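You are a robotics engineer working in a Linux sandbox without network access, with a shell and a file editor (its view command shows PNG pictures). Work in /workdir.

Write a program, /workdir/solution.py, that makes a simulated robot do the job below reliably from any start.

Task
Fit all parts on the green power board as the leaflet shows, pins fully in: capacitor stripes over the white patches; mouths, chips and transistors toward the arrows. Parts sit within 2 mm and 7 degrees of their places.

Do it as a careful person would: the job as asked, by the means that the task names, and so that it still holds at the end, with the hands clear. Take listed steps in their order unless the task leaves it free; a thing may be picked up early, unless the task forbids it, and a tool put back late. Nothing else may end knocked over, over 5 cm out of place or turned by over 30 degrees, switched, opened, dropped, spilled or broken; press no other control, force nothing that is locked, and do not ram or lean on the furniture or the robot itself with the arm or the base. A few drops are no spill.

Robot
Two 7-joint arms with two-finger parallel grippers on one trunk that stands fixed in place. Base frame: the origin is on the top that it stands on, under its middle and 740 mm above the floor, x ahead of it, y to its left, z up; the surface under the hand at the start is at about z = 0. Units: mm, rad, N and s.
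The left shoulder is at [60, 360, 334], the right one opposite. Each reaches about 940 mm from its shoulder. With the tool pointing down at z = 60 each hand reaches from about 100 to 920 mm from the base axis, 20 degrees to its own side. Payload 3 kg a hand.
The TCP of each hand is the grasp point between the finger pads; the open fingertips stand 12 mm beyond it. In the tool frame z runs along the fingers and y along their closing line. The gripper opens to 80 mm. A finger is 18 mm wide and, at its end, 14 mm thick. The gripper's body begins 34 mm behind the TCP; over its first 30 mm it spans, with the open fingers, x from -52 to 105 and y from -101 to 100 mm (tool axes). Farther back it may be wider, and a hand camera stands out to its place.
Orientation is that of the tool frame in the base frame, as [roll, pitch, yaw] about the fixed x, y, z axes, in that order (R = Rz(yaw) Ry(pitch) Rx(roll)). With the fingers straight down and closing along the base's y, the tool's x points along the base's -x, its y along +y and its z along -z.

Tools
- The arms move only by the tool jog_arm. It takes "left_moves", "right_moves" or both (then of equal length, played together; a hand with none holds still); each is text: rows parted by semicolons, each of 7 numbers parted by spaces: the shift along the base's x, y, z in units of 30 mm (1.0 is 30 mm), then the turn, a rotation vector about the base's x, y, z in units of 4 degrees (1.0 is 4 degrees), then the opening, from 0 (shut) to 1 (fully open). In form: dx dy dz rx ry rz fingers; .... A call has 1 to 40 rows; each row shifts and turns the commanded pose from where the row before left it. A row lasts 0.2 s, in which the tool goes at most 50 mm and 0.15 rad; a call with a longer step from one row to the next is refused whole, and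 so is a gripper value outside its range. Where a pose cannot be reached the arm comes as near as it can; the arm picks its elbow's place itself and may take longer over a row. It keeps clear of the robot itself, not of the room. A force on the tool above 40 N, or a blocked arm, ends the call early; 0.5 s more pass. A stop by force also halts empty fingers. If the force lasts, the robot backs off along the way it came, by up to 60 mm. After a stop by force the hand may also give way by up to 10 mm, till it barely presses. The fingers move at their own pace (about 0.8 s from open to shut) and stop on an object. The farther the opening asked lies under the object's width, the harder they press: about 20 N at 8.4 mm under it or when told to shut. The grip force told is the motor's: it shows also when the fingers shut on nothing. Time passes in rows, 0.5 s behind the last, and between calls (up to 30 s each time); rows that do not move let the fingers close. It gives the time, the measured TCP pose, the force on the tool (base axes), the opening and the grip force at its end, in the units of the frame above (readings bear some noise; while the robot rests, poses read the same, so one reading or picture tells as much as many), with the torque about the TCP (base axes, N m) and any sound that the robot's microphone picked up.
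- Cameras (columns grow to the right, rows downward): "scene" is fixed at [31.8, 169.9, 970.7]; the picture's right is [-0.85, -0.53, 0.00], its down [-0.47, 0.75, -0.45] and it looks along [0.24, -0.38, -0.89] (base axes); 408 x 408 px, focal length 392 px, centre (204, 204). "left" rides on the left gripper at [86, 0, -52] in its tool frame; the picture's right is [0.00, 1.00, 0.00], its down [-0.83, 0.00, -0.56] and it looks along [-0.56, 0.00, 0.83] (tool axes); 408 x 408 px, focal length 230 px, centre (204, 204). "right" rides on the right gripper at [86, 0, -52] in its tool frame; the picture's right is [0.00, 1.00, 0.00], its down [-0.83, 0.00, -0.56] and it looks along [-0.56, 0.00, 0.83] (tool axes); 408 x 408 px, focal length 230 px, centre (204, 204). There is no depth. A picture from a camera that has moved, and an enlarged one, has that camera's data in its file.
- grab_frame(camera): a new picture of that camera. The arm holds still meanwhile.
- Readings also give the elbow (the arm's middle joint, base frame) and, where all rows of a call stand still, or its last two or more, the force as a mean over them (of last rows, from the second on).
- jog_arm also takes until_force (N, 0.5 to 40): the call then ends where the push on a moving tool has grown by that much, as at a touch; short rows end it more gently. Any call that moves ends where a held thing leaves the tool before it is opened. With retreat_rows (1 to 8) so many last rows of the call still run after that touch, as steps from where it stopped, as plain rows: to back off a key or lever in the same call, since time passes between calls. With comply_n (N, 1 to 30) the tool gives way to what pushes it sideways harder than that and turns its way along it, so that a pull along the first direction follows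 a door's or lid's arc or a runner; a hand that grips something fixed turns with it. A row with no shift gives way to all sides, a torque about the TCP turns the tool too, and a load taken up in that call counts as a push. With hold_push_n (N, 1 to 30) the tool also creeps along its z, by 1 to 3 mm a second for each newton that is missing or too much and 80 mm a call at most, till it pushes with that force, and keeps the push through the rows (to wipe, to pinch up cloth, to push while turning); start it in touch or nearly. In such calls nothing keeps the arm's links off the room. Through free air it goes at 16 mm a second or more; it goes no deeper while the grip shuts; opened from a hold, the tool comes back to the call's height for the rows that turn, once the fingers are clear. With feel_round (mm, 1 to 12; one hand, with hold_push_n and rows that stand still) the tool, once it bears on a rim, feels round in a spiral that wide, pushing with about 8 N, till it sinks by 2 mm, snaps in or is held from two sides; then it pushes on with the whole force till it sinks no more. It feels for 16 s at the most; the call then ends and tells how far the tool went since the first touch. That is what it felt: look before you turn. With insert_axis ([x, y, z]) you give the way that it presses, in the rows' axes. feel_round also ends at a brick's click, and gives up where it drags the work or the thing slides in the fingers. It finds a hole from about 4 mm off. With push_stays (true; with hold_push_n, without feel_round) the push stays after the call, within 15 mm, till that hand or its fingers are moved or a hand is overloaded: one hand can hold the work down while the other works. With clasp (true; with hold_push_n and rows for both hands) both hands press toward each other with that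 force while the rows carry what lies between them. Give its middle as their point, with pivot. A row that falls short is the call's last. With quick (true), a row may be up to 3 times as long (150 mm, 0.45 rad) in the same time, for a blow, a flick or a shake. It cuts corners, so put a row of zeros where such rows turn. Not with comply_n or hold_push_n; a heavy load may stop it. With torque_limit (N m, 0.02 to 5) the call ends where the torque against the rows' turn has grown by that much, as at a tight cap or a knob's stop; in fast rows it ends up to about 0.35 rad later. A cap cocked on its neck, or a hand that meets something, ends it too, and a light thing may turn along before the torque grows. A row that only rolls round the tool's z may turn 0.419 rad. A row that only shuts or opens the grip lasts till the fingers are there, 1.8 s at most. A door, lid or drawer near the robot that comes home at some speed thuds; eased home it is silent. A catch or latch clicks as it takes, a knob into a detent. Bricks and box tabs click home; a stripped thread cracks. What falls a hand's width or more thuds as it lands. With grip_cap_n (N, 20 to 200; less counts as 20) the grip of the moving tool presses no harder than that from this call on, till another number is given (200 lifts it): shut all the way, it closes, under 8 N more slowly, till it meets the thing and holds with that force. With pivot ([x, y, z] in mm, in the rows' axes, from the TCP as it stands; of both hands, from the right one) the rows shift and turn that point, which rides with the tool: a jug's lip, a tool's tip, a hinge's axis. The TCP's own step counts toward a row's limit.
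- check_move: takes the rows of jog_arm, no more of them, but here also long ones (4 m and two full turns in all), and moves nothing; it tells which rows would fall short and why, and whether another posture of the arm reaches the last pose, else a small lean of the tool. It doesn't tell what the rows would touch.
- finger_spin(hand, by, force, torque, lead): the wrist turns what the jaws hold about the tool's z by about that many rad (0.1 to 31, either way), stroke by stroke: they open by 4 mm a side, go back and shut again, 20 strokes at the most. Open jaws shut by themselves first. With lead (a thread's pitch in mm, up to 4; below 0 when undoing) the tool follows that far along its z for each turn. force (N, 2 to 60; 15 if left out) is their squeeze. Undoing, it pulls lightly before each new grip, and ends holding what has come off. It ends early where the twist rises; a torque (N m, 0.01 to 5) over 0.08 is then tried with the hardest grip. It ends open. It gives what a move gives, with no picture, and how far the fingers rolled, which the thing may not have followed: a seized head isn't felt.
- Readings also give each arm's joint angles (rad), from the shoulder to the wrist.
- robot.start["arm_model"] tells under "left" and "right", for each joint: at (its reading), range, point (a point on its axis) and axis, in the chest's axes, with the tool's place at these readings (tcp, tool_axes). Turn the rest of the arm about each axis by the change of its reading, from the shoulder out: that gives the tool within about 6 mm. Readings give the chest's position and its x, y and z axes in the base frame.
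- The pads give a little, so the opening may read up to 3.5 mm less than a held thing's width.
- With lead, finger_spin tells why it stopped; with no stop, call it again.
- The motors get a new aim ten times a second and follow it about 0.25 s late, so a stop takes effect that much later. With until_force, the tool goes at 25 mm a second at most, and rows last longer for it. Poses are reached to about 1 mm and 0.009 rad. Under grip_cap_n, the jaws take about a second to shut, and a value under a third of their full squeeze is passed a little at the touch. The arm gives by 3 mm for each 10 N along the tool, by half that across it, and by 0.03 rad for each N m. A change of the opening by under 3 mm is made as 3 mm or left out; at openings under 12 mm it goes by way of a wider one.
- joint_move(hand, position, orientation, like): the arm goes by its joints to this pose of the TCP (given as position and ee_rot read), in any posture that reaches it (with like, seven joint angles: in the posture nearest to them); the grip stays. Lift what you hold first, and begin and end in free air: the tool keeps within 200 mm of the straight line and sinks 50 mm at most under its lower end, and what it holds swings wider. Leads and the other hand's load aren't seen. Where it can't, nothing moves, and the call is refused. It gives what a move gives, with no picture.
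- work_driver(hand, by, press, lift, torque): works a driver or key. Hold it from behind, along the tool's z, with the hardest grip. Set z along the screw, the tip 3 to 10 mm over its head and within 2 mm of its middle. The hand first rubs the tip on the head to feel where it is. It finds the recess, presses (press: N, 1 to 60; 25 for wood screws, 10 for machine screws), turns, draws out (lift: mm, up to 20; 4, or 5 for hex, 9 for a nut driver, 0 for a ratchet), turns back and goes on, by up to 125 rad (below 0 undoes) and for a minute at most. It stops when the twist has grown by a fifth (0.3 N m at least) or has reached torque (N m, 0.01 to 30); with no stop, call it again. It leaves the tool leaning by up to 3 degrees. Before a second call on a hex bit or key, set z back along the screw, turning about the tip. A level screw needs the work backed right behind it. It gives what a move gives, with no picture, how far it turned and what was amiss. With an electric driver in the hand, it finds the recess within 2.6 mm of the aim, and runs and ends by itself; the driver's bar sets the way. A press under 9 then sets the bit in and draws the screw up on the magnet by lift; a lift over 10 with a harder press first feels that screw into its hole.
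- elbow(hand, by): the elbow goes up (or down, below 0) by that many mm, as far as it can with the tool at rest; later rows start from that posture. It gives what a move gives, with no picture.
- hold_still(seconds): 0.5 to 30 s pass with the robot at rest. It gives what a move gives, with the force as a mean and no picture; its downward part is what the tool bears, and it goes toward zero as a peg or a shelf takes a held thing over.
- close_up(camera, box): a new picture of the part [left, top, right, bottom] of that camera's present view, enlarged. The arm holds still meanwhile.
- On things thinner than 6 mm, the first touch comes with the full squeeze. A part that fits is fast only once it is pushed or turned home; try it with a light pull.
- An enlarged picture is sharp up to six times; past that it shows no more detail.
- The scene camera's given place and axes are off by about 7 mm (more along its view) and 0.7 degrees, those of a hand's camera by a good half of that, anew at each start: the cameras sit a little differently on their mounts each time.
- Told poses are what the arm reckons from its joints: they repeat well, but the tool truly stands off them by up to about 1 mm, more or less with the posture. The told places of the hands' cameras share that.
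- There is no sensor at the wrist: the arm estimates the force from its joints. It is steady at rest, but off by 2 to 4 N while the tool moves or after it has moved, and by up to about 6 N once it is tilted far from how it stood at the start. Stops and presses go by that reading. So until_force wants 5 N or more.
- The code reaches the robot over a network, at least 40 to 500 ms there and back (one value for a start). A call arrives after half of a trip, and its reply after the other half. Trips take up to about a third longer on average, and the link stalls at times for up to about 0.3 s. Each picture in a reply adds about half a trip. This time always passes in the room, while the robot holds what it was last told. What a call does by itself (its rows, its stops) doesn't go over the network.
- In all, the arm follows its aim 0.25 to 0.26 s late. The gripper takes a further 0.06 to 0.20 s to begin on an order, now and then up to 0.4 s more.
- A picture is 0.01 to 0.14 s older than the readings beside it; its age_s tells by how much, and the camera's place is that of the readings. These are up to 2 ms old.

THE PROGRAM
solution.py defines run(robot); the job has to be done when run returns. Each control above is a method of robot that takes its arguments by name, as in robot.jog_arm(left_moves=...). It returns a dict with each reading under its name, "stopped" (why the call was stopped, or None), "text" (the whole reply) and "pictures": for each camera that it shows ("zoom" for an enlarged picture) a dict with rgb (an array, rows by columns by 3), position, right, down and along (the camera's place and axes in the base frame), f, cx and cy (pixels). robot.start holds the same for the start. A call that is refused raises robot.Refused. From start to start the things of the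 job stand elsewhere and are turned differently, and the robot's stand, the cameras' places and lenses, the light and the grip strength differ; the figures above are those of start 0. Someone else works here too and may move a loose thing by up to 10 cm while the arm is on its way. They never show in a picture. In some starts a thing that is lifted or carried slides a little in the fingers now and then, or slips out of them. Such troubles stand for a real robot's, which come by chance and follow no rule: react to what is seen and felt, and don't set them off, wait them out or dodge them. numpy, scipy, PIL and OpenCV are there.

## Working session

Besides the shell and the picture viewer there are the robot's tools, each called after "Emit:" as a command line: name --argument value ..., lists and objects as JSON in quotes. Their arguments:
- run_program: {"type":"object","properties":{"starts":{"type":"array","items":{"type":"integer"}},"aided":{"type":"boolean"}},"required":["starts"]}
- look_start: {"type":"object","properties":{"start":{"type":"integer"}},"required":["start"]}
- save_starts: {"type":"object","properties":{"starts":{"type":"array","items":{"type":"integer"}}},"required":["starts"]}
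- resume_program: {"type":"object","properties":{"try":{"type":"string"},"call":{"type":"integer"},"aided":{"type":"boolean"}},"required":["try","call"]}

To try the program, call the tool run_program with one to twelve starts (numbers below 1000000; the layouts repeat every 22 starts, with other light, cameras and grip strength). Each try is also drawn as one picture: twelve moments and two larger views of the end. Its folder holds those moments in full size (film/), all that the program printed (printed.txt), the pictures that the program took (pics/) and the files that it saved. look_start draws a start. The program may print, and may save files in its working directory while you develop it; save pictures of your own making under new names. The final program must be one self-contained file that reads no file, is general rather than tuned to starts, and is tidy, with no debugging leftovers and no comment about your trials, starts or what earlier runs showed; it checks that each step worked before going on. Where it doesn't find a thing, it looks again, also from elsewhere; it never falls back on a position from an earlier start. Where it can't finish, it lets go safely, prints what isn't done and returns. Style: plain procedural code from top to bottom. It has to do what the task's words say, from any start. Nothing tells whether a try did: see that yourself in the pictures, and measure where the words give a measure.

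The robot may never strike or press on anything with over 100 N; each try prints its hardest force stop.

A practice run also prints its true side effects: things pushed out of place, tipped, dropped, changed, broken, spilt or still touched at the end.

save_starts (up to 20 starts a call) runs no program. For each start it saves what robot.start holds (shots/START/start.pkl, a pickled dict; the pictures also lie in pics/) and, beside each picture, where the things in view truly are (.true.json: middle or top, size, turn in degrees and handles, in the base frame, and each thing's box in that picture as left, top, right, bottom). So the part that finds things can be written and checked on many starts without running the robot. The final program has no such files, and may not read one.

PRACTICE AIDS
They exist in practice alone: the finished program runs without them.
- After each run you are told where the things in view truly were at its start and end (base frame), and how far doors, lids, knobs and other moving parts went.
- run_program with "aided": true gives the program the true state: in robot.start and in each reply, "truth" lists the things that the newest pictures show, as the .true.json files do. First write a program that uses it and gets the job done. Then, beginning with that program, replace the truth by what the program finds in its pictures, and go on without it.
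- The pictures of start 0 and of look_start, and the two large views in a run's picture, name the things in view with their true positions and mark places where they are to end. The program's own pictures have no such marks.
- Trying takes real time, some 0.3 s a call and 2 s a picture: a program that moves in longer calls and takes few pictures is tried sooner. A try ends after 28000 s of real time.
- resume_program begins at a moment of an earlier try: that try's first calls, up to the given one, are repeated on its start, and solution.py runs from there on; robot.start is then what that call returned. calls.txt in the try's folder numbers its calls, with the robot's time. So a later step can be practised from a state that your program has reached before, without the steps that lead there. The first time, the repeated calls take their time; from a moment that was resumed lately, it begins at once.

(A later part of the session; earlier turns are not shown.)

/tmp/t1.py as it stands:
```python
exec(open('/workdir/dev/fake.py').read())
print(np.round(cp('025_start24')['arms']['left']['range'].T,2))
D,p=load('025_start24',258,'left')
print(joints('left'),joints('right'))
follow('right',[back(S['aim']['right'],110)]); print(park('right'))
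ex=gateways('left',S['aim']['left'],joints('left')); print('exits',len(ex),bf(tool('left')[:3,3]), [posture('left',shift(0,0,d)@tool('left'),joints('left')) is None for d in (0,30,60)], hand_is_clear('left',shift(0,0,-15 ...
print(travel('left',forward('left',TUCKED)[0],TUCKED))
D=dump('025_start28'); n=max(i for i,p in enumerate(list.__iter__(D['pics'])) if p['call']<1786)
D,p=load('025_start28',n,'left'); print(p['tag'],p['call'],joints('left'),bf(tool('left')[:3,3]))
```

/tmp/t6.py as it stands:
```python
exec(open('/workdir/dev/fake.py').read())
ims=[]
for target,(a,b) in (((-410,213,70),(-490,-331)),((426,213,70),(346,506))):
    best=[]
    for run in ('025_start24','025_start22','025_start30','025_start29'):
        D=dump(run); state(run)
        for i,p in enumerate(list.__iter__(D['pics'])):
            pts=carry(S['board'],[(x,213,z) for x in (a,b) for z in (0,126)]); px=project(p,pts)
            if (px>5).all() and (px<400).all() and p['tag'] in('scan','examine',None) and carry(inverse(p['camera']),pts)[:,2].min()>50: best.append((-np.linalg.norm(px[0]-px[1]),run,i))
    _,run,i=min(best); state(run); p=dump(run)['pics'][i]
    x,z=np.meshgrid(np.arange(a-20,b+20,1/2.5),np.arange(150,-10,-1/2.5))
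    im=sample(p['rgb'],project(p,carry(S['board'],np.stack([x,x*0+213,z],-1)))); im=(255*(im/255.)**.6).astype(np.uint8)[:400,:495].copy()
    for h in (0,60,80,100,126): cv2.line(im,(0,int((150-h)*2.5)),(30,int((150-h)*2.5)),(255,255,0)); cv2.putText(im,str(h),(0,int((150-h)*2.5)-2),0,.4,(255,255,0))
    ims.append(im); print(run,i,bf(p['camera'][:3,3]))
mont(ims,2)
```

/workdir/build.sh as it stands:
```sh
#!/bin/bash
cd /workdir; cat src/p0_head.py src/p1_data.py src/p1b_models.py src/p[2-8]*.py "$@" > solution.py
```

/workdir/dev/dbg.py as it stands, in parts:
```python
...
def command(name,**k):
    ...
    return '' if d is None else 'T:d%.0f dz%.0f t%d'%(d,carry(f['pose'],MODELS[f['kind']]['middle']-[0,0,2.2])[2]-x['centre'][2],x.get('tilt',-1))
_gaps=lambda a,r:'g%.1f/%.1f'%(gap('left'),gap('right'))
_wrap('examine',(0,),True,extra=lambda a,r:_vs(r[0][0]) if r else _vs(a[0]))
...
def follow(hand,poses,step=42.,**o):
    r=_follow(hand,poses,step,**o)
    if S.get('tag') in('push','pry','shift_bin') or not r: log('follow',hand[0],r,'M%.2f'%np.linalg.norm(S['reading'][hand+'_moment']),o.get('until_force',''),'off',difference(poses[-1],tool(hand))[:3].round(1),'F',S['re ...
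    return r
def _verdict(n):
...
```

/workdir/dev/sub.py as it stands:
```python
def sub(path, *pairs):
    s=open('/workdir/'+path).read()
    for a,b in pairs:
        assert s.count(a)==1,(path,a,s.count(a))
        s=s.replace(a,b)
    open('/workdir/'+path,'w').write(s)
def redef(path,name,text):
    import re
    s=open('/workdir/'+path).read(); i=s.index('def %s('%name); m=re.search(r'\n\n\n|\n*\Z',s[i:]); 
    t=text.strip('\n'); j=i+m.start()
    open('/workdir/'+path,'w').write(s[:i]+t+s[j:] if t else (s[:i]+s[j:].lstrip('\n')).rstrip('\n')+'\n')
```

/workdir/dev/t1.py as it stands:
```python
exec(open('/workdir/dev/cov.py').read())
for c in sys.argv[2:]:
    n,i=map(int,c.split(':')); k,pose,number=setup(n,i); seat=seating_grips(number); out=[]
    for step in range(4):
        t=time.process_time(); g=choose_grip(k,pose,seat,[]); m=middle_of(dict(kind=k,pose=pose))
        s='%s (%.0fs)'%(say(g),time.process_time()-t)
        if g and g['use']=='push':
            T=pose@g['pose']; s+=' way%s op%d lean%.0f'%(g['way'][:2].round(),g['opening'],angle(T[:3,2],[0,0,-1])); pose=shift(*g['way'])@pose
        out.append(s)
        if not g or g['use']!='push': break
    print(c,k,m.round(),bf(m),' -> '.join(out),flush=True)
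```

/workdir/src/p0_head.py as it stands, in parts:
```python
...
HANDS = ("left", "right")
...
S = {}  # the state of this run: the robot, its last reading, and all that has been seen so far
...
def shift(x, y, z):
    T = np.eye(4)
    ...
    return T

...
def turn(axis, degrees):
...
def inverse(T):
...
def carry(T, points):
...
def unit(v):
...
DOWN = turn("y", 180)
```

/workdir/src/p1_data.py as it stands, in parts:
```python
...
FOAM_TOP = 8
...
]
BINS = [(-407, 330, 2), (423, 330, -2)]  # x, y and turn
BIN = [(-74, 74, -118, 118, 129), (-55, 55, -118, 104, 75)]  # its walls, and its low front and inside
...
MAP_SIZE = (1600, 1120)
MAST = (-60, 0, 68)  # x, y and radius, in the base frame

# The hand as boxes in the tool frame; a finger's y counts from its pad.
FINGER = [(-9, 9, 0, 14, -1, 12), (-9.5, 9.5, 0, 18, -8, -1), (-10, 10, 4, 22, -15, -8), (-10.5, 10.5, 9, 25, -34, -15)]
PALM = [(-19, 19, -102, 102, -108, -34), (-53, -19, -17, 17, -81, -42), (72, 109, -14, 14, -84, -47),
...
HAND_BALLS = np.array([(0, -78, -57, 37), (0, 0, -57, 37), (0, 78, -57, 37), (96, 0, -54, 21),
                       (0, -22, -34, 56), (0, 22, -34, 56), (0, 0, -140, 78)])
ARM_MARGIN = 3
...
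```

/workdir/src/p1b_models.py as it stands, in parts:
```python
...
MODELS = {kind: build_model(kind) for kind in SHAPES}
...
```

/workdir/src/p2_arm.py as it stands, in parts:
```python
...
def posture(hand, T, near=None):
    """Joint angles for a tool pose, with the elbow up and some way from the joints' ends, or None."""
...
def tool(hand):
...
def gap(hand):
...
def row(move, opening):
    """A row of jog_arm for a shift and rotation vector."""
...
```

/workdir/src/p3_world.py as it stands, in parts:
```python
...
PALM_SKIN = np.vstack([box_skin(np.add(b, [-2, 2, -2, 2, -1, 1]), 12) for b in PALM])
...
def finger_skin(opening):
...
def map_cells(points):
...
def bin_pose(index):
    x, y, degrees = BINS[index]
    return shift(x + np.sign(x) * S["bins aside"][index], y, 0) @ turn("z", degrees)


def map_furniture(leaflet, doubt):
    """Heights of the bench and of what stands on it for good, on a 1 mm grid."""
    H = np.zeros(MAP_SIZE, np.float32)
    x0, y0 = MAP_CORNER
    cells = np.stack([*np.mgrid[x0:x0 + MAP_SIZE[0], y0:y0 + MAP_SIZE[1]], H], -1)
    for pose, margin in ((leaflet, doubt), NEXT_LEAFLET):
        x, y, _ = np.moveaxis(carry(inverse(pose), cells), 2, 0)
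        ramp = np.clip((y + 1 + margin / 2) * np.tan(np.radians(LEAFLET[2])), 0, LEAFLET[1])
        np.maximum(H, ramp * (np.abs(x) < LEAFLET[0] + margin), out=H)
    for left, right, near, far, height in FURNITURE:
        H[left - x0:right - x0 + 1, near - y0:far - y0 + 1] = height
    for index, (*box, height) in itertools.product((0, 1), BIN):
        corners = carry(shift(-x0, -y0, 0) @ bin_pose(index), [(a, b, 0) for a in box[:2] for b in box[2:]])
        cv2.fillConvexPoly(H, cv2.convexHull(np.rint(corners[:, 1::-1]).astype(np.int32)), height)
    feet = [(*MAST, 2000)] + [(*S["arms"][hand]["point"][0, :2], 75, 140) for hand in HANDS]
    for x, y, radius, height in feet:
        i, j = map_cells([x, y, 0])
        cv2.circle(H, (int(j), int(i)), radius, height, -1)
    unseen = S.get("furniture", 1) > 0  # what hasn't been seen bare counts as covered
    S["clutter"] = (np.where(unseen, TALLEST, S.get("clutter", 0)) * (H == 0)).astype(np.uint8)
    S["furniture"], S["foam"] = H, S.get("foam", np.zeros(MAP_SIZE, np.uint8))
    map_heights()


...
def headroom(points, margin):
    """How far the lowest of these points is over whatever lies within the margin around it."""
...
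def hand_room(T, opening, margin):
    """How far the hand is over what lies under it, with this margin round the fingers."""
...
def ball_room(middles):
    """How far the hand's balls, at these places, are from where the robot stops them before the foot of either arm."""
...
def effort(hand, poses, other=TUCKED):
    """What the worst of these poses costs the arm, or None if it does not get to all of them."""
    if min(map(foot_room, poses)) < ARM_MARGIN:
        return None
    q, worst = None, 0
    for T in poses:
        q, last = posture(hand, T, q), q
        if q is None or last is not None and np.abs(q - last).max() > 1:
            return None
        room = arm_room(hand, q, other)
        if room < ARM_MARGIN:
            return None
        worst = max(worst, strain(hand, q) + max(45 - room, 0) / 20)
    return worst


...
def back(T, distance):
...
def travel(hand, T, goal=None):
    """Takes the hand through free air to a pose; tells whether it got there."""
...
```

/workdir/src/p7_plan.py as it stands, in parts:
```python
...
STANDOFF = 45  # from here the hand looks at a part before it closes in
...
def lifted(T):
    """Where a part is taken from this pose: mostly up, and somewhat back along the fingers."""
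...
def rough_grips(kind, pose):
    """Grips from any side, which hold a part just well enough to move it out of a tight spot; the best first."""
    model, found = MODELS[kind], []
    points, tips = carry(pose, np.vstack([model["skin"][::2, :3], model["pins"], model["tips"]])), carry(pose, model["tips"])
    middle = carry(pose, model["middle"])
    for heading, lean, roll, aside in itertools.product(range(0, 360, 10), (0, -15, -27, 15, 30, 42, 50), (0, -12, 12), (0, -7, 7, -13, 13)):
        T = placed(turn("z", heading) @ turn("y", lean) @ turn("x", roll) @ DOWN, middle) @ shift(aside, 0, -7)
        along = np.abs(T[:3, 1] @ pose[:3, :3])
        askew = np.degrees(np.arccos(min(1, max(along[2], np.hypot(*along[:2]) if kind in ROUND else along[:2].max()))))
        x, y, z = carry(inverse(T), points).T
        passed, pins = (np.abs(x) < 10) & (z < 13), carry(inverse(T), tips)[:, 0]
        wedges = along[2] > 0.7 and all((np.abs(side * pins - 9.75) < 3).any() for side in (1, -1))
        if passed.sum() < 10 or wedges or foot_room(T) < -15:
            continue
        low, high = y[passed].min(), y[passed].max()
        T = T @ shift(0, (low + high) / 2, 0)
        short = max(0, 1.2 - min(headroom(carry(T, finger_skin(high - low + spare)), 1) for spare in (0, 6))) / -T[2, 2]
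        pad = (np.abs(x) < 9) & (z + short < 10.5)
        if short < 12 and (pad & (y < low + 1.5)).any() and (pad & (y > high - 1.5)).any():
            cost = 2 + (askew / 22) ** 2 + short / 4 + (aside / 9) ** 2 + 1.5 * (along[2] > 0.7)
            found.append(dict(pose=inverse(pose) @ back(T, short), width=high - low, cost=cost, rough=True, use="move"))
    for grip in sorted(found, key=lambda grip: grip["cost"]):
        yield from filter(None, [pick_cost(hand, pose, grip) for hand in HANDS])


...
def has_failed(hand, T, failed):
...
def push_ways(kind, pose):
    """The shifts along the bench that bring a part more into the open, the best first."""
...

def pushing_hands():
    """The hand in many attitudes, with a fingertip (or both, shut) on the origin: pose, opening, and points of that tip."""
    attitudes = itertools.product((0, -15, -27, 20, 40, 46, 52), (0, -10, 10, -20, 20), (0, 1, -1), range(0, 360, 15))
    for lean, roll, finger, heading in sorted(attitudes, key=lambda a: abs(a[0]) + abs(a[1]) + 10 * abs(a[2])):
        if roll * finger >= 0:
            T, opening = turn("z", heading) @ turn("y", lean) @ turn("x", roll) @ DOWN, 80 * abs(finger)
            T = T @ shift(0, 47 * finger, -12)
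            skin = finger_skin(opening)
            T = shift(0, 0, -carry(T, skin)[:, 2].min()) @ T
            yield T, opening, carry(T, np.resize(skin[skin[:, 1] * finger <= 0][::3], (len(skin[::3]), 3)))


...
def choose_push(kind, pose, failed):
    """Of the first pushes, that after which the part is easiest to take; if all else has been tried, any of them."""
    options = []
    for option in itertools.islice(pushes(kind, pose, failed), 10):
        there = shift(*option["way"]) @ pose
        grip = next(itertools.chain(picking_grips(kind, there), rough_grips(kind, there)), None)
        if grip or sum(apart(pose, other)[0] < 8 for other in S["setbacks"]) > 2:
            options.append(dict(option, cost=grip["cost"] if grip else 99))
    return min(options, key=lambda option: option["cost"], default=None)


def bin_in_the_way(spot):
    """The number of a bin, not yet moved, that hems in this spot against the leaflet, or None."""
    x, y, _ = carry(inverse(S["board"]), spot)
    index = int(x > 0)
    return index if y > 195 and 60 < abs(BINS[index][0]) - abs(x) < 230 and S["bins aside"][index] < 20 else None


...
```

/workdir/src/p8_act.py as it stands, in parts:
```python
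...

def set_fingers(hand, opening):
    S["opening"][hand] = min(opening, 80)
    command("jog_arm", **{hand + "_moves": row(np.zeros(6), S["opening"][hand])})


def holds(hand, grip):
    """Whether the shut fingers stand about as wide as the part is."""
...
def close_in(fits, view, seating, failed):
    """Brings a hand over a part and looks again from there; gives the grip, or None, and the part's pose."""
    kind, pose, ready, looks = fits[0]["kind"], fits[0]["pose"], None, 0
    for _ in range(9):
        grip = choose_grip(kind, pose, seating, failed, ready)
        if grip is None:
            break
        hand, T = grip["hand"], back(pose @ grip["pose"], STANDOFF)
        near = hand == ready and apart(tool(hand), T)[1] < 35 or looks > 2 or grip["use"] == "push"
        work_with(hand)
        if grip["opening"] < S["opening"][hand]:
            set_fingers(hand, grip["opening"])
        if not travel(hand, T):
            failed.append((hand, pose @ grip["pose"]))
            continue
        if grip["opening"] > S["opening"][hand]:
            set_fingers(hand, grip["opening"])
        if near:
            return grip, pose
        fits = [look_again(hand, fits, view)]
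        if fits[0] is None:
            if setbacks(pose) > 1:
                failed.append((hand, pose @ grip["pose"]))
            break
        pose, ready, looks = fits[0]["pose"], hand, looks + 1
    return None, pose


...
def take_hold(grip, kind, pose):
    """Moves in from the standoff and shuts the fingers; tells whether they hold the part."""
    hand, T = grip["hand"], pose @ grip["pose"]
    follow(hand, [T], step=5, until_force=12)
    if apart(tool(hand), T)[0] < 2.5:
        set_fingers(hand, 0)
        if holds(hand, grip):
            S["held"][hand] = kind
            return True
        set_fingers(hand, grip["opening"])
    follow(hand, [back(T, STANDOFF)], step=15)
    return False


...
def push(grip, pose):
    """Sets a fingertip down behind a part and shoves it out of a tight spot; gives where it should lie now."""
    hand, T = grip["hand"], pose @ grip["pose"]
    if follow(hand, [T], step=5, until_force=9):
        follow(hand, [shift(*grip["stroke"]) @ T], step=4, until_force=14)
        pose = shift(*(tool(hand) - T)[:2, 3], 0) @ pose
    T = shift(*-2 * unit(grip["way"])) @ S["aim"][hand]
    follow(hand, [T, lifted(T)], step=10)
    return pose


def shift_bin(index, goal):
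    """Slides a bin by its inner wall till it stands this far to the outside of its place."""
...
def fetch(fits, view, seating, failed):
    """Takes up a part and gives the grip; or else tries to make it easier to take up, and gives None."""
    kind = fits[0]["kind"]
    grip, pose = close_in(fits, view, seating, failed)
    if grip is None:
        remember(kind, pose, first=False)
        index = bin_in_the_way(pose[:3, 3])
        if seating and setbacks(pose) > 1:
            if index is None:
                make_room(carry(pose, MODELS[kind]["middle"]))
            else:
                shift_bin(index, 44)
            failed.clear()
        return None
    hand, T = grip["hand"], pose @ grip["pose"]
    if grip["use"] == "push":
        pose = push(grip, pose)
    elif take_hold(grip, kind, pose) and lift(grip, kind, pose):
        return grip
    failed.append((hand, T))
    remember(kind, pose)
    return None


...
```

```bash
cd /workdir; cat > /tmp/ed7.py <<'EOF'
import sys; sys.path.insert(0,'/workdir/dev')
from sub import *
sub('src/p1_data.py',('BINS = [(-407, 330, 2), (423, 330, -2)]  # x, y and turn','BINS = [(-407, 330, 2, 100), (423, 330, -2, 75)]  # x, y, turn, and the room that each has to its outer side'),
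('MAST = (-60, 0, 68)  # x, y and radius, in the base frame\n','''MAST = (-60, 0, 68)  # x, y and radius, in the base frame
# The plate under each arm's foot, and the housing on it: half of the outline round the arm's axis, and the height.
FOOT = [([(25, 69), (7, 93), (-8, 96), (-115, 76), (-155, 55)], 22), ([(0, 72), (-150, 50)], 120)]
'''))
sub('src/p3_world.py',('x, y, degrees = BINS[index]','x, y, degrees, _ = BINS[index]'),
('''    feet = [(*MAST, 2000)]''','''    for hand, (outline, height) in itertools.product(HANDS, FOOT):
        i, j = map_cells(S["arms"][hand]["point"][0] + [(x, y * side, 0) for x, y in outline for side in (1, -1)])
        cv2.fillConvexPoly(H, cv2.convexHull(np.c_[j, i].astype(np.int32)), height)
    feet = [(*MAST, 2000)]'''),
('''        if q is None or last is not None and np.abs(q - last).max() > 1:
''','''        if q is None or abs(q[2]) > 1.6 or last is not None and np.abs(q - last).max() > 1:
'''))
redef('src/p7_plan.py','pushing_hands','''
def pushing_hands():
    """The hand in many attitudes, with a fingertip (or both, shut) on the origin: pose, opening, and points of that tip."""
    attitudes = itertools.product((0, -15, -27, 20, 40, 46, 52), (0, -10, 10, -20, 20), (0, 1, -1), range(0, 360, 15))
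    for lean, roll, finger, heading in sorted(attitudes, key=lambda a: abs(a[0]) + abs(a[1]) + 10 * abs(a[2])):
        if roll * finger >= 0:
            T, opening = turn("z", heading) @ turn("y", lean) @ turn("x", roll) @ DOWN, 80 * abs(finger)
            T, skin = T @ shift(0, 47 * finger, -12), finger_skin(opening)
            T = shift(0, 0, -carry(T, skin)[:, 2].min()) @ T
            yield T, opening, carry(T, np.resize(skin[skin[:, 1] * finger <= 0], skin.shape))
''')
redef('src/p7_plan.py','pushes','''
def push_starts(tips, points, middle, along):
    """Where the tips stand just behind a part, with a flat side across its middle: the tips' numbers and places."""
    across, low = np.cross([0, 0, 1], along), tips[..., 2] < np.ptp(points[:, 2])
    depth, side = np.where(low, tips @ along, -99), tips @ across
    face = depth > depth.max(1, keepdims=True) - 2.5
    left, right = np.where(face, side, 99).min(1), np.where(face, side, -99).max(1)
    behind, flat = depth.max(1) + ((middle - points) @ along).max() + 4, np.flatnonzero(right - left > 10)
    for aside in ((left + right) / 2, left + 5, right - 5, left + 2, right - 2):
        yield flat, middle - np.outer(behind, along) - np.outer(aside, across)


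def pushes(kind, pose, failed):
    """For each way out of a tight spot, if there is one: how a fingertip can stand behind the part to shove it."""
    points, middle = carry(pose, MODELS[kind]["corners"]), carry(pose, MODELS[kind]["middle"])
    middle[2] = FOAM_TOP * (points[:, 2].min() > FOAM_TOP / 2) + 1.6
    poses, openings, tips = map(np.array, zip(*pushing_hands()))
    skins = np.array([carry(T, np.vstack([finger_skin(opening)[::7], PALM_SKIN[::9]])) for T, opening in zip(poses, openings)])
    balls = np.array([carry(T, HAND_BALLS[:, :3]) for T in poses])
    hands = sorted(HANDS, key=lambda hand: np.linalg.norm(S["arms"][hand]["point"][0] - middle))

    def options(way):
        stroke = way + 5 * unit(way)
        for clear, starts in push_starts(tips, points, middle, unit(way)):
            for k in (1, 0, 0.5):
                clear = clear[ball_room(balls[clear] + (starts[clear] + k * stroke)[:, None]) > ARM_MARGIN]
                clear = clear[headroom(skins[clear] + (starts[clear] + k * stroke)[:, None], 1) > 1]
            for i, hand in itertools.product(clear[:30], hands):
                T = shift(*starts[i]) @ poses[i]
                path = [T, back(T, STANDOFF)] + [shift(*k * stroke) @ T for k in (0.2, 0.4, 0.7, 1)] + [lifted(shift(*stroke) @ T)]
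                if not has_failed(hand, T, failed) and min(hand_room(P, openings[i], 1) for P in path) > 1:
                    work = effort(hand, path)
                    if work is not None:
                        yield dict(pose=inverse(pose) @ T, hand=hand, use="push", way=way, stroke=stroke, width=0,
                                   opening=openings[i], cost=work)

    return filter(None, (next(options(way), None) for way in push_ways(kind, pose)))
''')
sub('src/p7_plan.py',('options.append(dict(option, cost=grip["cost"] if grip else 99))','options.append(dict(option, cost=option["cost"] / 2 + (grip["cost"] if grip else 99)))'),
('''    return index if y > 195 and 60 < abs(BINS[index][0]) - abs(x) < 230 and S["bins aside"][index] < 20 else None''',
'''    movable = S["bins aside"][index] < BINS[index][3] - 15
    return index if movable and y > 195 and 60 < abs(bin_pose(index)[0, 3]) - abs(x) < 250 else None'''),
('"""The number of a bin, not yet moved, that hems in this spot against the leaflet, or None."""','"""The number of a bin that hems in this spot against the leaflet and can still make way, or None."""'),
('''width=high - low, cost=cost, rough=True, use="move"))''','''width=high - low, cost=cost, rough=True, use="move",
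                              gentle=along[2] > 0.7))'''))
sub('src/p8_act.py',('shift_bin(index, 44)','shift_bin(index, 44 if S["bins aside"][index] < 20 else BINS[index][3])'),
('''def set_fingers(hand, opening):
    S["opening"][hand] = min(opening, 80)
    command("jog_arm", **{hand + "_moves": row(np.zeros(6), S["opening"][hand])})''','''def set_fingers(hand, opening, gentle=False):
    S["opening"][hand] = min(opening, 80)
    command("jog_arm", grip_cap_n=20 if gentle else 200, **{hand + "_moves": row(np.zeros(6), S["opening"][hand])})'''),
('''        set_fingers(hand, 0)
        if holds(hand, grip):''','''        set_fingers(hand, 0, grip.get("gentle"))
        if holds(hand, grip):'''),
('''        if not travel(hand, T):
            failed.append((hand, pose @ grip["pose"]))''','''        if not travel(hand, T, posture(hand, T, posture(hand, pose @ grip["pose"]))):
            failed.append((hand, pose @ grip["pose"]))'''),
('''        pose = shift(*(tool(hand) - T)[:2, 3], 0) @ pose''','''        pose = shift(*0.7 * (tool(hand) - T)[:2, 3], 0) @ pose'''))
sub('dev/dbg.py',("_gaps=lambda a,r:'g%.1f/%.1f'%(gap('left'),gap('right'))","_gaps=lambda a,r:'g%.1f/%.1f N%.0f'%(gap('left'),gap('right'),max(S['reading'][h+'_grip_force'] for h in HANDS))"),
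("(?:short|would meet|reach)[^.\\n]*',S['reading']['text']))[:140]","(?:short|would meet|reach)[^.\\n]*',S['reading']['text']))[58:150]"))
sub('dev/t1.py',("s+=' way%s op%d lean%.0f'%(","s+=' tip%s'%(T[:2,3].round())+' way%s op%d lean%.0f'%("))
EOF
python3 /tmp/ed7.py
export OMP_NUM_THREADS=1; (timeout 550 python3 dev/t1.py x 0:12 14:12 19:4 12:7 11:17 > /tmp/a.txt 2>&1 &  timeout 550 python3 dev/t1.py x 11:4 9:11 14:16 10:1 1:9 > /tmp/b.txt 2>&1; wait); cat /tmp/a.txt /tmp/b.txt
```

```text
0:12 control card [ 121. -458.    4.] [ 121. -199.    4.] None (2s)
14:12 control card [ 178. -442.    4.] [ 206. -142.    4.] r push c9.0 (7s) tip[ 137. -466.] way[58. 16.] op80 lean53 -> r moveR c7.6 (1s)
19:4 orange terminal [  81. -460.    7.] [ 274. -189.    7.] None (2s)
12:7 drum inductor [  81. -233.    8.] [ 195. -239.    8.] l moveR c8.6 (1s)
11:17 heat sink [ 114. -466.    6.] [ 230. -206.    6.] r moveR c9.3 (1s)
11:4 orange terminal [ 198. -351.    7.] [ 114. -122.    7.] None (2s)
9:11 small capacitor [511. 498.   8.] [-436.  190.    8.] None (4s)
14:16 large capacitor [ 518. -585.   12.] [348. 198.  12.] None (3s)
10:1 film capacitor [ 155. -228.    5.] [  -9. -165.    5.] None (2s)
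1:9 small capacitor [566. 256.   8.] [-292.  246.    8.] None (3s)
```

```bash
cd /workdir; wc -l src/*.py; cat build.sh; cat dev/t1.py; cat dev/t6.py
```

```text
    82 src/p0_head.py
    65 src/p1_data.py
   164 src/p1b_models.py
   114 src/p2_arm.py
   303 src/p3_world.py
   223 src/p4_cam.py
   267 src/p5_fit.py
   203 src/p6_survey.py
   366 src/p7_plan.py
   562 src/p8_act.py
  2349 total
#!/bin/bash
cd /workdir; cat src/p0_head.py src/p1_data.py src/p1b_models.py src/p[2-8]*.py "$@" > solution.py
exec(open('/workdir/dev/cov.py').read())
for c in sys.argv[2:]:
    n,i=map(int,c.split(':')); k,pose,number=setup(n,i); seat=seating_grips(number); out=[]
    for step in range(4):
        t=time.process_time(); g=choose_grip(k,pose,seat,[]); m=middle_of(dict(kind=k,pose=pose))
        s='%s (%.0fs)'%(say(g),time.process_time()-t)
        if g and g['use']=='push':
            T=pose@g['pose']; s+=' tip%s'%(T[:2,3].round())+' way%s op%d lean%.0f'%(g['way'][:2].round(),g['opening'],angle(T[:3,2],[0,0,-1])); pose=shift(*g['way'])@pose
        out.append(s)
        if not g or g['use']!='push': break
    print(c,k,m.round(),bf(m),' -> '.join(out),flush=True)
exec(open('/workdir/dev/cov.py').read())
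n,i=map(int,sys.argv[2].split(':')); kind,pose,number=setup(n,i); R=S['board'][:3,:3].T
print([tuple((R@w)[:2].round().astype(int).tolist()) for w in push_ways(kind,pose)])
for p in pushes(kind,pose,[]):
    there=shift(*p['way'])@pose; T=pose@p['pose']
    print((R@p['way'])[:2].round(),p['opening'],round(angle(T[:3,2],[0,0,-1])),next(itertools.chain(picking_grips(kind, there), rough_grips(kind, there)), dict(cost=99))["cost"])
c=middle_of(dict(kind=kind,pose=pose)); b=bf(c)
xs,ys=np.meshgrid(b[0]+np.arange(-200,200,1),b[1]-np.arange(-200,200,1)); H=S['heights'][0][map_cells(carry(S['board'],np.stack([xs,ys,0*xs],-1)))]
im=cv2.applyColorMap(np.clip(np.sqrt(H)*20,0,255).astype(np.uint8),cv2.COLORMAP_JET); cv2.circle(im,(200,200),8,(255,255,255),1)
D=dump(pickle.load(open('/workdir/dev/layouts.pkl','rb'))[n]['run']); best=(1e9,None)
for j in range(min(len(D['pics']),40)):
    p=list.__getitem__(D['pics'],j); d=np.linalg.norm((c-p['camera'][:3,3])[:2])
    if d<best[0] and p['camera'][2,3]>300: best=d,j
p=D['pics'][best[1]]; ph=sample(p['rgb'],project(p,carry(S['board'],np.stack([xs,ys,0*xs+8],-1))),cv2.BORDER_CONSTANT).astype(np.uint8)
cv2.imwrite('v/a.png',np.hstack([im,ph[...,::-1]]))
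```

```bash
cd /workdir; cat src/p7_plan.py
```

```text
# ---------------------------------------------------------------- choosing grips
# A grip is a dict: the tool's pose in the part's frame, the part's width there, and a cost.

STANDOFF = 45  # from here the hand looks at a part before it closes in
APPROACH = 110  # from here it comes straight at the other hand
HOVER = 44  # a part's height over its place, clear of all that is fitted
SPARE = 9  # how much wider than a part the fingers are while it changes hands
RELEASE = 5  # how much they open over the board


def pad_contact(kind, pose):
    """The grip with this tool pose, centred on the part, or None if the pads would not hold there."""
    skin = MODELS[kind]["skin"]
    x, y, z = carry(inverse(pose), skin[:, :3]).T
    passed = (np.abs(x) < 9.8) & (z < 12.5)
    if passed.sum() < 20:
        return None
    low, high = y[passed].min(), y[passed].max()
    facing, pad = skin[:, 3:6] @ pose[:3, 1], (np.abs(x) < 9) & (z < 12) & (z > -8)
    flat = np.c_[skin[:, :3] @ np.cross(pose[:3, 1], [0, 0, 1]), skin[:, 2]]
    patches = [flat[pad & (y > high - 1.4) & (facing > 0.9)], flat[pad & (y < low + 1.4) & (facing < -0.9)]]
    if min(map(len, patches)) < 8:
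        return None
    first, last = np.maximum(*(p.min(0) for p in patches)) - 0.5, np.minimum(*(p.max(0) for p in patches)) + 0.5
    across, upward = last - first
    if across < 4 or upward < 5 or kind in ROUND and min(-first[0], last[0]) < 3:
        return None
    cost = max(7 - across, 0) / 4 + max(16 - across, 0) / 40 + max(13 - upward, 0) / 10
    return dict(pose=pose @ shift(0, (low + high) / 2, 0), width=high - low, cost=cost)


def grip_poses(kind, slants, levels):
    """Tool poses that come at the part's axis at these slants from its top, and at these levels."""
    for closing, slant, level in itertools.product(range(0, 360, 15 if kind in ROUND else 90), slants, levels):
        yield turn("z", closing) @ shift(0, 0, level) @ turn("y", slant) @ DOWN @ shift(0, 0, -6), slant


def seat_effort(hand, number, grip, margin=1):
    """What it costs to set a part into its place with this grip, or None if that can't be done."""
    seat = S["board"] @ place_pose(number) @ grip["pose"]
    if seat[2, 2] > -0.78 or hand_room(seat, grip["width"] + RELEASE - 1 + margin, margin) < 0.2 + margin:
        return None
    work = effort(hand, [seat, shift(0, 0, HOVER) @ seat])
    return None if work is None else work + 0.5 * (hand_room(seat, grip["width"] + RELEASE, 3) < 2.5)


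def seating_grips(number):
    """The grips from the top with which either hand can set a part into its place, the best first."""
    kind, found = PLACES[number][0], []
    for pose, slant in grip_poses(kind, (0, -12, 12, -24, 24), np.arange(9, 2 * MODELS[kind]["middle"][2], 2.5)):
        grip = pad_contact(kind, pose)
        for hand in HANDS if grip else ():
            work = seat_effort(hand, number, grip)
            if work is not None:
                found.append(dict(grip, hand=hand, use="seat", cost=grip["cost"] + work + abs(slant) / 25))
    return sorted(found, key=lambda grip: grip["cost"])


def lifted(T):
    """Where a part is taken from this pose: mostly up, and somewhat back along the fingers."""
    return shift(0, 0, 25) @ back(T, 25)


def pick_cost(hand, pose, grip):
    """The grip with its opening and its cost for taking up a part that lies at this pose, or None."""
    T = pose @ grip["pose"]
    lean = angle(T[:3, 2], [0, 0, -1])
    for spare, margin, extra in ((10, 3, 0), (7, 3, 0.2), (6, 1, 0.6), (4, 1, 1.2)) if lean < 52 else ():
        if all(hand_room(back(T, d), grip["width"] + spare, margin) > 0.9 for d in (0, 12, 25, STANDOFF)):
            work = effort(hand, [T, back(T, STANDOFF), lifted(T)])
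            if work is None:
                return None
            return dict(grip, hand=hand, opening=grip["width"] + spare, cost=grip["cost"] + work + extra + (lean / 35) ** 2)
    return None


def picking_grips(kind, pose):
    """All grips with which either hand can take up a part as it lies, the best first."""
    height, found = 2 * MODELS[kind]["middle"][2], []
    slants = [sign * slant for slant in (15, 30, 45, 60, 75, 90, 100, 110, 120, 135, 160) for sign in (1, -1)] + [0, 180]
    for grip_pose, slant in grip_poses(kind, slants, (-2.5, 0, height / 2, height - 8, height)):
        T = pose @ grip_pose
        if T[2, 2] > -0.62:
            continue
        width = (pad_contact(kind, grip_pose) or {"width": None})["width"]
        for margin in (3, 1) if width else ():
            short = 1.2 - min(headroom(carry(T, finger_skin(width + spare)), margin) for spare in (0, 5, 10 if margin == 3 else 6))
            grip = short < 9 and pad_contact(kind, back(grip_pose, max(short, 0) / -T[2, 2]))
            options = [pick_cost(hand, pose, grip) for hand in HANDS] if grip else []
            if any(options):
                found += filter(None, options)
                break
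    return sorted(found, key=lambda grip: grip["cost"])


def rough_grips(kind, pose):
    """Grips from any side, which hold a part just well enough to move it out of a tight spot; the best first."""
    model, found = MODELS[kind], []
    points, tips = carry(pose, np.vstack([model["skin"][::2, :3], model["pins"], model["tips"]])), carry(pose, model["tips"])
    middle = carry(pose, model["middle"])
    for heading, lean, roll, aside in itertools.product(range(0, 360, 10), (0, -15, -27, 15, 30, 42, 50), (0, -12, 12), (0, -7, 7, -13, 13)):
        T = placed(turn("z", heading) @ turn("y", lean) @ turn("x", roll) @ DOWN, middle) @ shift(aside, 0, -7)
        along = np.abs(T[:3, 1] @ pose[:3, :3])
        askew = np.degrees(np.arccos(min(1, max(along[2], np.hypot(*along[:2]) if kind in ROUND else along[:2].max()))))
        x, y, z = carry(inverse(T), points).T
        passed, pins = (np.abs(x) < 10) & (z < 13), carry(inverse(T), tips)[:, 0]
        wedges = along[2] > 0.7 and all((np.abs(side * pins - 9.75) < 3).any() for side in (1, -1))
        if passed.sum() < 10 or wedges or foot_room(T) < -15:
            continue
        low, high = y[passed].min(), y[passed].max()
        T = T @ shift(0, (low + high) / 2, 0)
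        short = max(0, 1.2 - min(headroom(carry(T, finger_skin(high - low + spare)), 1) for spare in (0, 6))) / -T[2, 2]
        pad = (np.abs(x) < 9) & (z + short < 10.5)
        if short < 12 and (pad & (y < low + 1.5)).any() and (pad & (y > high - 1.5)).any():
            cost = 2 + (askew / 22) ** 2 + short / 4 + (aside / 9) ** 2 + 1.5 * (along[2] > 0.7)
            found.append(dict(pose=inverse(pose) @ back(T, short), width=high - low, cost=cost, rough=True, use="move",
                              gentle=along[2] > 0.7))
    for grip in sorted(found, key=lambda grip: grip["cost"]):
        yield from filter(None, [pick_cost(hand, pose, grip) for hand in HANDS])


def sticks_in_foam(kind, pose):
    tips = carry(pose, MODELS[kind]["tips"])
    low = tips[tips[:, 2] < FOAM_TOP + 1.5]
    return pose[2, 2] > 0.6 and S["foam"][map_cells(low[:, None] + 3 * BALL)].any()


def tilted(T, fulcrum, degrees):
    """The tool's pose tilted sideways over a spot under one of its fingers."""
    side = unit((fulcrum - T[:3, 3]) @ T[:3, 1] * T[:3, 1])
    return twist(np.cross([0, 0, 1], side) * np.radians(degrees), fulcrum) @ shift(*-fulcrum) @ T


def prying_grips(kind, pose):
    """Grips with one fingertip on the foam, over which the hand can tilt and so draw the pins out."""
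    points, found = carry(pose, MODELS[kind]["skin"][:, :3]), []
    ahead = np.degrees(np.arctan2(pose[1, 0], pose[0, 0]))
    for heading, slant, side in itertools.product(range(0, 360, 15 if kind in ROUND else 90), (0, -15, 15, 28), (1, -1)):
        T = placed(turn("z", ahead + heading) @ turn("y", slant) @ DOWN, carry(pose, [0, 0, 10])) @ shift(0, 0, 2)
        T = back(T, (FOAM_TOP + 1.5 - carry(T, finger_skin(0))[:, 2].min()) / -T[2, 2])
        across = carry(inverse(T), points)[:, 1]
        T, width = T @ shift(0, (across.min() + across.max()) / 2, 0), np.ptp(across)
        fulcrum = carry(T, [-9 * np.sign(round(T[2, 0], 1)), side * (width / 2 + 11), 12])
        if not S["foam"][map_cells(fulcrum + 3 * BALL)].all():
            continue
        for hand in HANDS:
            grip = pick_cost(hand, pose, dict(pose=inverse(pose) @ T, width=width, cost=width / 20))
            for degrees in range(30, 14, -3) if grip else ():
                end = tilted(T, fulcrum, degrees)
                if headroom(carry(end, PALM_SKIN), 3) > 5 and effort(hand, [T, end]) is not None:
                    found.append(dict(grip, use="pry", rough=True, fulcrum=fulcrum, degrees=degrees, cost=grip["cost"] - degrees / 8))
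                    break
    return found


def box_distance(points, boxes):
    return np.maximum(boxes[:, 0::2] - points[:, None], points[:, None] - boxes[:, 1::2]).max(2).min()


def hands_fit(giving, taking):
    """Whether two hands can hold one part with these grips, and come and go without touching."""
    for palms in (False, True):
        for still, moving in ((giving, taking), (taking, giving)):
            points = np.vstack([finger_skin(still["width"])] + [PALM_SKIN] * palms)
            boxes = np.vstack([finger_boxes(moving["width"], moving["width"] + SPARE)] + [PALM] * palms) - [0, 0, 0, 0, 40, 0]
            if box_distance(carry(inverse(moving["pose"]) @ still["pose"], points), boxes) < 2:
                return False
    return True


def finger_clash(giving, taking):
    """A quick test that sorts out most pairs of grips: whether the fingertips are in each other's way."""
    tips = [(x, y * (giving["width"] / 2 + 7), z) for x in (-9, 9) for y in (-1, 1) for z in (0, 6, 12)]
    boxes = finger_boxes(taking["width"], taking["width"] + SPARE)
    return box_distance(carry(inverse(taking["pose"]) @ giving["pose"], tips), boxes) < 2


def best_taking(giving, seating, near=None):
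    """The best of the seating grips with which the other hand can take a part over, if possible near a given one."""
    for taking in seating if near is None else sorted(seating, key=lambda grip: grip["cost"] + apart(grip["pose"], near)[1] / 40):
        if taking["hand"] != giving["hand"] and not finger_clash(giving, taking) and hands_fit(giving, taking):
            return taking
    return None


def has_failed(hand, T, failed):
    return any(hand == other and apart(T, at)[0] < 25 and apart(T, at)[1] < 20 for other, at in failed)


def untried(grips, pose, failed, ready):
    """The grips unlike those that have failed, the best first; those that a ready hand has little way to cost less."""
    found = []
    for grip in filter(None, grips):
        T = pose @ grip["pose"]
        if not has_failed(grip["hand"], T, failed):
            detour = 0 if ready is None else min(apart(T, tool(ready))[1] / 50, 0.8) if grip["hand"] == ready else 1
            found.append(dict(grip, cost=grip["cost"] + detour))
    return sorted(found, key=lambda grip: grip["cost"])


def choose_grip(kind, pose, seating, failed, ready=None):
    """The best grip for a loose part. Its "use" is "seat", "hand over", "move", "pry" or "push"."""
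    options = untried(prying_grips(kind, pose), pose, failed, ready) if sticks_in_foam(kind, pose) else []
    if options:
        return options[0]
    options = untried([pick_cost(grip["hand"], pose, grip) for grip in seating], pose, failed, ready)
    picking = untried(picking_grips(kind, pose), pose, failed, ready)
    options += [dict(grip, use="move", cost=grip["cost"] + 4) for grip in picking[:1]]
    for grip in [grip for grip in picking if grip["pose"][2, 2] > -0.3 and grip["pose"][2, 0] < 0][:40]:
        if not seating or grip["cost"] + 0.5 + seating[0]["cost"] > min(option["cost"] for option in options):
            break
        taking = best_taking(grip, seating)
        if taking:
            options.append(dict(grip, use="hand over", cost=grip["cost"] + taking["cost"] + 0.5))
    if not options:
        rough = (grip for grip in rough_grips(kind, pose) if not has_failed(grip["hand"], pose @ grip["pose"], failed))
        options = untried(itertools.islice(rough, 12), pose, failed, ready)
    return min(options, key=lambda grip: grip["cost"]) if options else choose_push(kind, pose, failed)


def push_ways(kind, pose):
    """The shifts along the bench that bring a part more into the open, the best first."""
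    points, middle = carry(pose, MODELS[kind]["skin"][::3, :3]), carry(pose, MODELS[kind]["middle"])
    H, ground = S["heights"][0], max(points[:, 2].min(), 0) + 3
    tall, low = (cv2.distanceTransform((H < z).astype(np.uint8), cv2.DIST_L2, 5) for z in (60, ground))
    openness, ways = np.minimum(tall / 100, 1) + np.minimum(low / 90, 0.5), []
    for heading, length in itertools.product(range(0, 360, 15), (25, 40, 60, 85)):
        way = carry(turn("z", heading), [length, 0, 0])
        swept = map_cells(points + np.linspace(12 / length * way, way, 8)[:, None])
        gain = openness[map_cells(middle + way)] - openness[map_cells(middle)]
        if gain > 0.02 and np.maximum(S["furniture"][swept], FOAM_TOP * S["foam"][swept]).max() < ground:
            ways.append((length / 500 - gain + 0.3 * (H[swept].max() > ground), way))
    return [way for _, way in sorted(ways, key=lambda item: item[0])]


def pushing_hands():
    """The hand in many attitudes, with a fingertip (or both, shut) on the origin: pose, opening, and points of that tip."""
    attitudes = itertools.product((0, -15, -27, 20, 40, 46, 52), (0, -10, 10, -20, 20), (0, 1, -1), range(0, 360, 15))
    for lean, roll, finger, heading in sorted(attitudes, key=lambda a: abs(a[0]) + abs(a[1]) + 10 * abs(a[2])):
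        if roll * finger >= 0:
            T, opening = turn("z", heading) @ turn("y", lean) @ turn("x", roll) @ DOWN, 80 * abs(finger)
            T, skin = T @ shift(0, 47 * finger, -12), finger_skin(opening)
            T = shift(0, 0, -carry(T, skin)[:, 2].min()) @ T
            yield T, opening, carry(T, np.resize(skin[skin[:, 1] * finger <= 0], skin.shape))


def push_starts(tips, points, middle, along):
    """Where the tips stand just behind a part, with a flat side across its middle: the tips' numbers and places."""
    across, low = np.cross([0, 0, 1], along), tips[..., 2] < np.ptp(points[:, 2])
    depth, side = np.where(low, tips @ along, -99), tips @ across
    face = depth > depth.max(1, keepdims=True) - 2.5
    left, right = np.where(face, side, 99).min(1), np.where(face, side, -99).max(1)
    behind, flat = depth.max(1) + ((middle - points) @ along).max() + 4, np.flatnonzero(right - left > 10)
    for aside in ((left + right) / 2, left + 5, right - 5, left + 2, right - 2):
        yield flat, middle - np.outer(behind, along) - np.outer(aside, across)


def pushes(kind, pose, failed):
    """For each way out of a tight spot, if there is one: how a fingertip can stand behind the part to shove it."""
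    points, middle = carry(pose, MODELS[kind]["corners"]), carry(pose, MODELS[kind]["middle"])
    middle[2] = FOAM_TOP * (points[:, 2].min() > FOAM_TOP / 2) + 1.6
    poses, openings, tips = map(np.array, zip(*pushing_hands()))
    skins = np.array([carry(T, np.vstack([finger_skin(opening)[::7], PALM_SKIN[::9]])) for T, opening in zip(poses, openings)])
    balls = np.array([carry(T, HAND_BALLS[:, :3]) for T in poses])
    hands = sorted(HANDS, key=lambda hand: np.linalg.norm(S["arms"][hand]["point"][0] - middle))

    def options(way):
        stroke = way + 5 * unit(way)
        for clear, starts in push_starts(tips, points, middle, unit(way)):
            for k in (1, 0, 0.5):
                clear = clear[ball_room(balls[clear] + (starts[clear] + k * stroke)[:, None]) > ARM_MARGIN]
                clear = clear[headroom(skins[clear] + (starts[clear] + k * stroke)[:, None], 1) > 1]
            for i, hand in itertools.product(clear[:30], hands):
                T = shift(*starts[i]) @ poses[i]
                path = [T, back(T, STANDOFF)] + [shift(*k * stroke) @ T for k in (0.2, 0.4, 0.7, 1)] + [lifted(shift(*stroke) @ T)]
                if not has_failed(hand, T, failed) and min(hand_room(P, openings[i], 1) for P in path) > 1:
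                    work = effort(hand, path)
                    if work is not None:
                        yield dict(pose=inverse(pose) @ T, hand=hand, use="push", way=way, stroke=stroke, width=0,
                                   opening=openings[i], cost=work)

    return filter(None, (next(options(way), None) for way in push_ways(kind, pose)))


def choose_push(kind, pose, failed):
    """Of the first pushes, that after which the part is easiest to take; if all else has been tried, any of them."""
    options = []
    for option in itertools.islice(pushes(kind, pose, failed), 10):
        there = shift(*option["way"]) @ pose
        grip = next(itertools.chain(picking_grips(kind, there), rough_grips(kind, there)), None)
        if grip or sum(apart(pose, other)[0] < 8 for other in S["setbacks"]) > 2:
            options.append(dict(option, cost=option["cost"] / 2 + (grip["cost"] if grip else 99)))
    return min(options, key=lambda option: option["cost"], default=None)


def bin_in_the_way(spot):
    """The number of a bin that hems in this spot against the leaflet and can still make way, or None."""
    x, y, _ = carry(inverse(S["board"]), spot)
    index = int(x > 0)
    movable = S["bins aside"][index] < BINS[index][3] - 15
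    return index if movable and y > 195 and 60 < abs(bin_pose(index)[0, 3]) - abs(x) < 250 else None


def free_spots():
    """Spots of the bare mat with room round them, those within easy reach of both arms first."""
    spots = np.array([(x, y, 0.0) for x in range(180, 600, 20) for y in range(-420, 421, 20)])
    spots = spots[S["heights"][20][map_cells(spots[:, None] + np.array([(x, y, 0) for x, y in arc(14, step=45)]))].max(1) < 1]
    tall = cv2.distanceTransform((S["heights"][0] < 60).astype(np.uint8), cv2.DIST_L2, 5)[map_cells(spots)]
    costs, chosen = np.hypot(spots[:, 0] - 400, spots[:, 1]) + 4 * np.maximum(130 - tall, 0) + 2 * np.maximum(280 - spots[:, 0], 0), []
    for spot in spots[np.argsort(costs)]:
        if all(np.linalg.norm(spot - other) > 50 for other in chosen):
            chosen.append(spot)
    return chosen[:10]


def rest_spot(hand, kind, grip, seating, anyhow):
    """A pose of the tool at which it can leave the held part on free ground, to be taken up better from there."""
    model, pose = MODELS[kind], tool(hand) @ inverse(grip["pose"])
    up, options = -grip["pose"][:3, 2], []
    sides = [unit(up * [1, 1, 0])] if kind in ROUND else [sign * axis for axis in np.eye(3)[:2] for sign in (1, -1)]
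    sides = [side for side in (np.eye(3)[2], -np.eye(3)[2], *sides) if side @ up > 0.7 and not anyhow] or [up]
    rests_at = [twist(unit(np.cross(pose[:3, :3] @ side, [0, 0, 1])) * np.radians(angle(pose[2, :3], side))) @ pose for side in sides]
    for spot in free_spots():
        for rest, heading in itertools.product(rests_at, range(0, 360, 45)):
            there = placed(turn("z", heading) @ rest, spot) @ shift(*-model["middle"])
            there = shift(0, 0, -carry(there, model["corners"])[:, 2].min()) @ there
            T = there @ grip["pose"]
            short = max(0, 1.5 - hand_room(T, grip["width"] + SPARE, 3))
            T = shift(0, 0, short) @ T
            work = effort(hand, [T, back(T, STANDOFF), shift(0, 0, STANDOFF) @ T]) if short < 10 else None
            if work is not None:
                options.append((work + short / 3 + len(options) / 16, T, there))
        if len(options) > 16:
            break
    options.sort(key=lambda option: option[0])
    for _, T, there in options[:10] if seating else ():
        if (choose_grip(kind, there, seating, []) or {}).get("use") in ("seat", "hand over"):
            return T, there
    return options[0][1:] if options else None


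def meeting(poses):
    """A pose of a part at which each hand can take its pose relative to it (given by hand), or None."""
    a, b = poses["left"][:3, 2], poses["right"][:3, 2]
    across = unit(b - a)
    up = unit(np.cross(np.cross(across, -a - b + 0.01 * poses["left"][:3, 0]), across))
    level = np.eye(4)
    level[:3, :3] = np.cross(across, up), across, up
    spots = carry(S["board"], [(x, y, 150) for x in (-280, -230, -330, -400, 280, 230, 330) for y in (35, 90)])
    best = (np.inf, None)
    for spot in sorted(spots, key=lambda p: np.hypot(p[0] - 400, p[1])):
        for heading, pitch, roll in itertools.product((0, -25, 25), (0, -25), (0, -20, 20)):
            part = placed(turn("z", heading) @ turn("y", pitch) @ turn("x", roll) @ level, spot)
            ways = {hand: [part @ poses[hand], back(part @ poses[hand], APPROACH)] for hand in HANDS}
            cost = (abs(heading) + abs(pitch) + abs(roll)) / 150
            if cost > best[0] or not all(hand_is_clear(hand, T, 20) for hand in HANDS for T in ways[hand]):
                continue
            works = [effort(hand, ways[hand]) for hand in HANDS]
            if None not in works and cost + max(works) < best[0]:
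                left, right = (posture(hand, ways[hand][0]) for hand in HANDS)
                if arm_room("left", posture("left", ways["left"][1], left), right) > 25:
                    best = (cost + max(works), part)
        if best[0] < 0.5:
            break
    return best[1]
```

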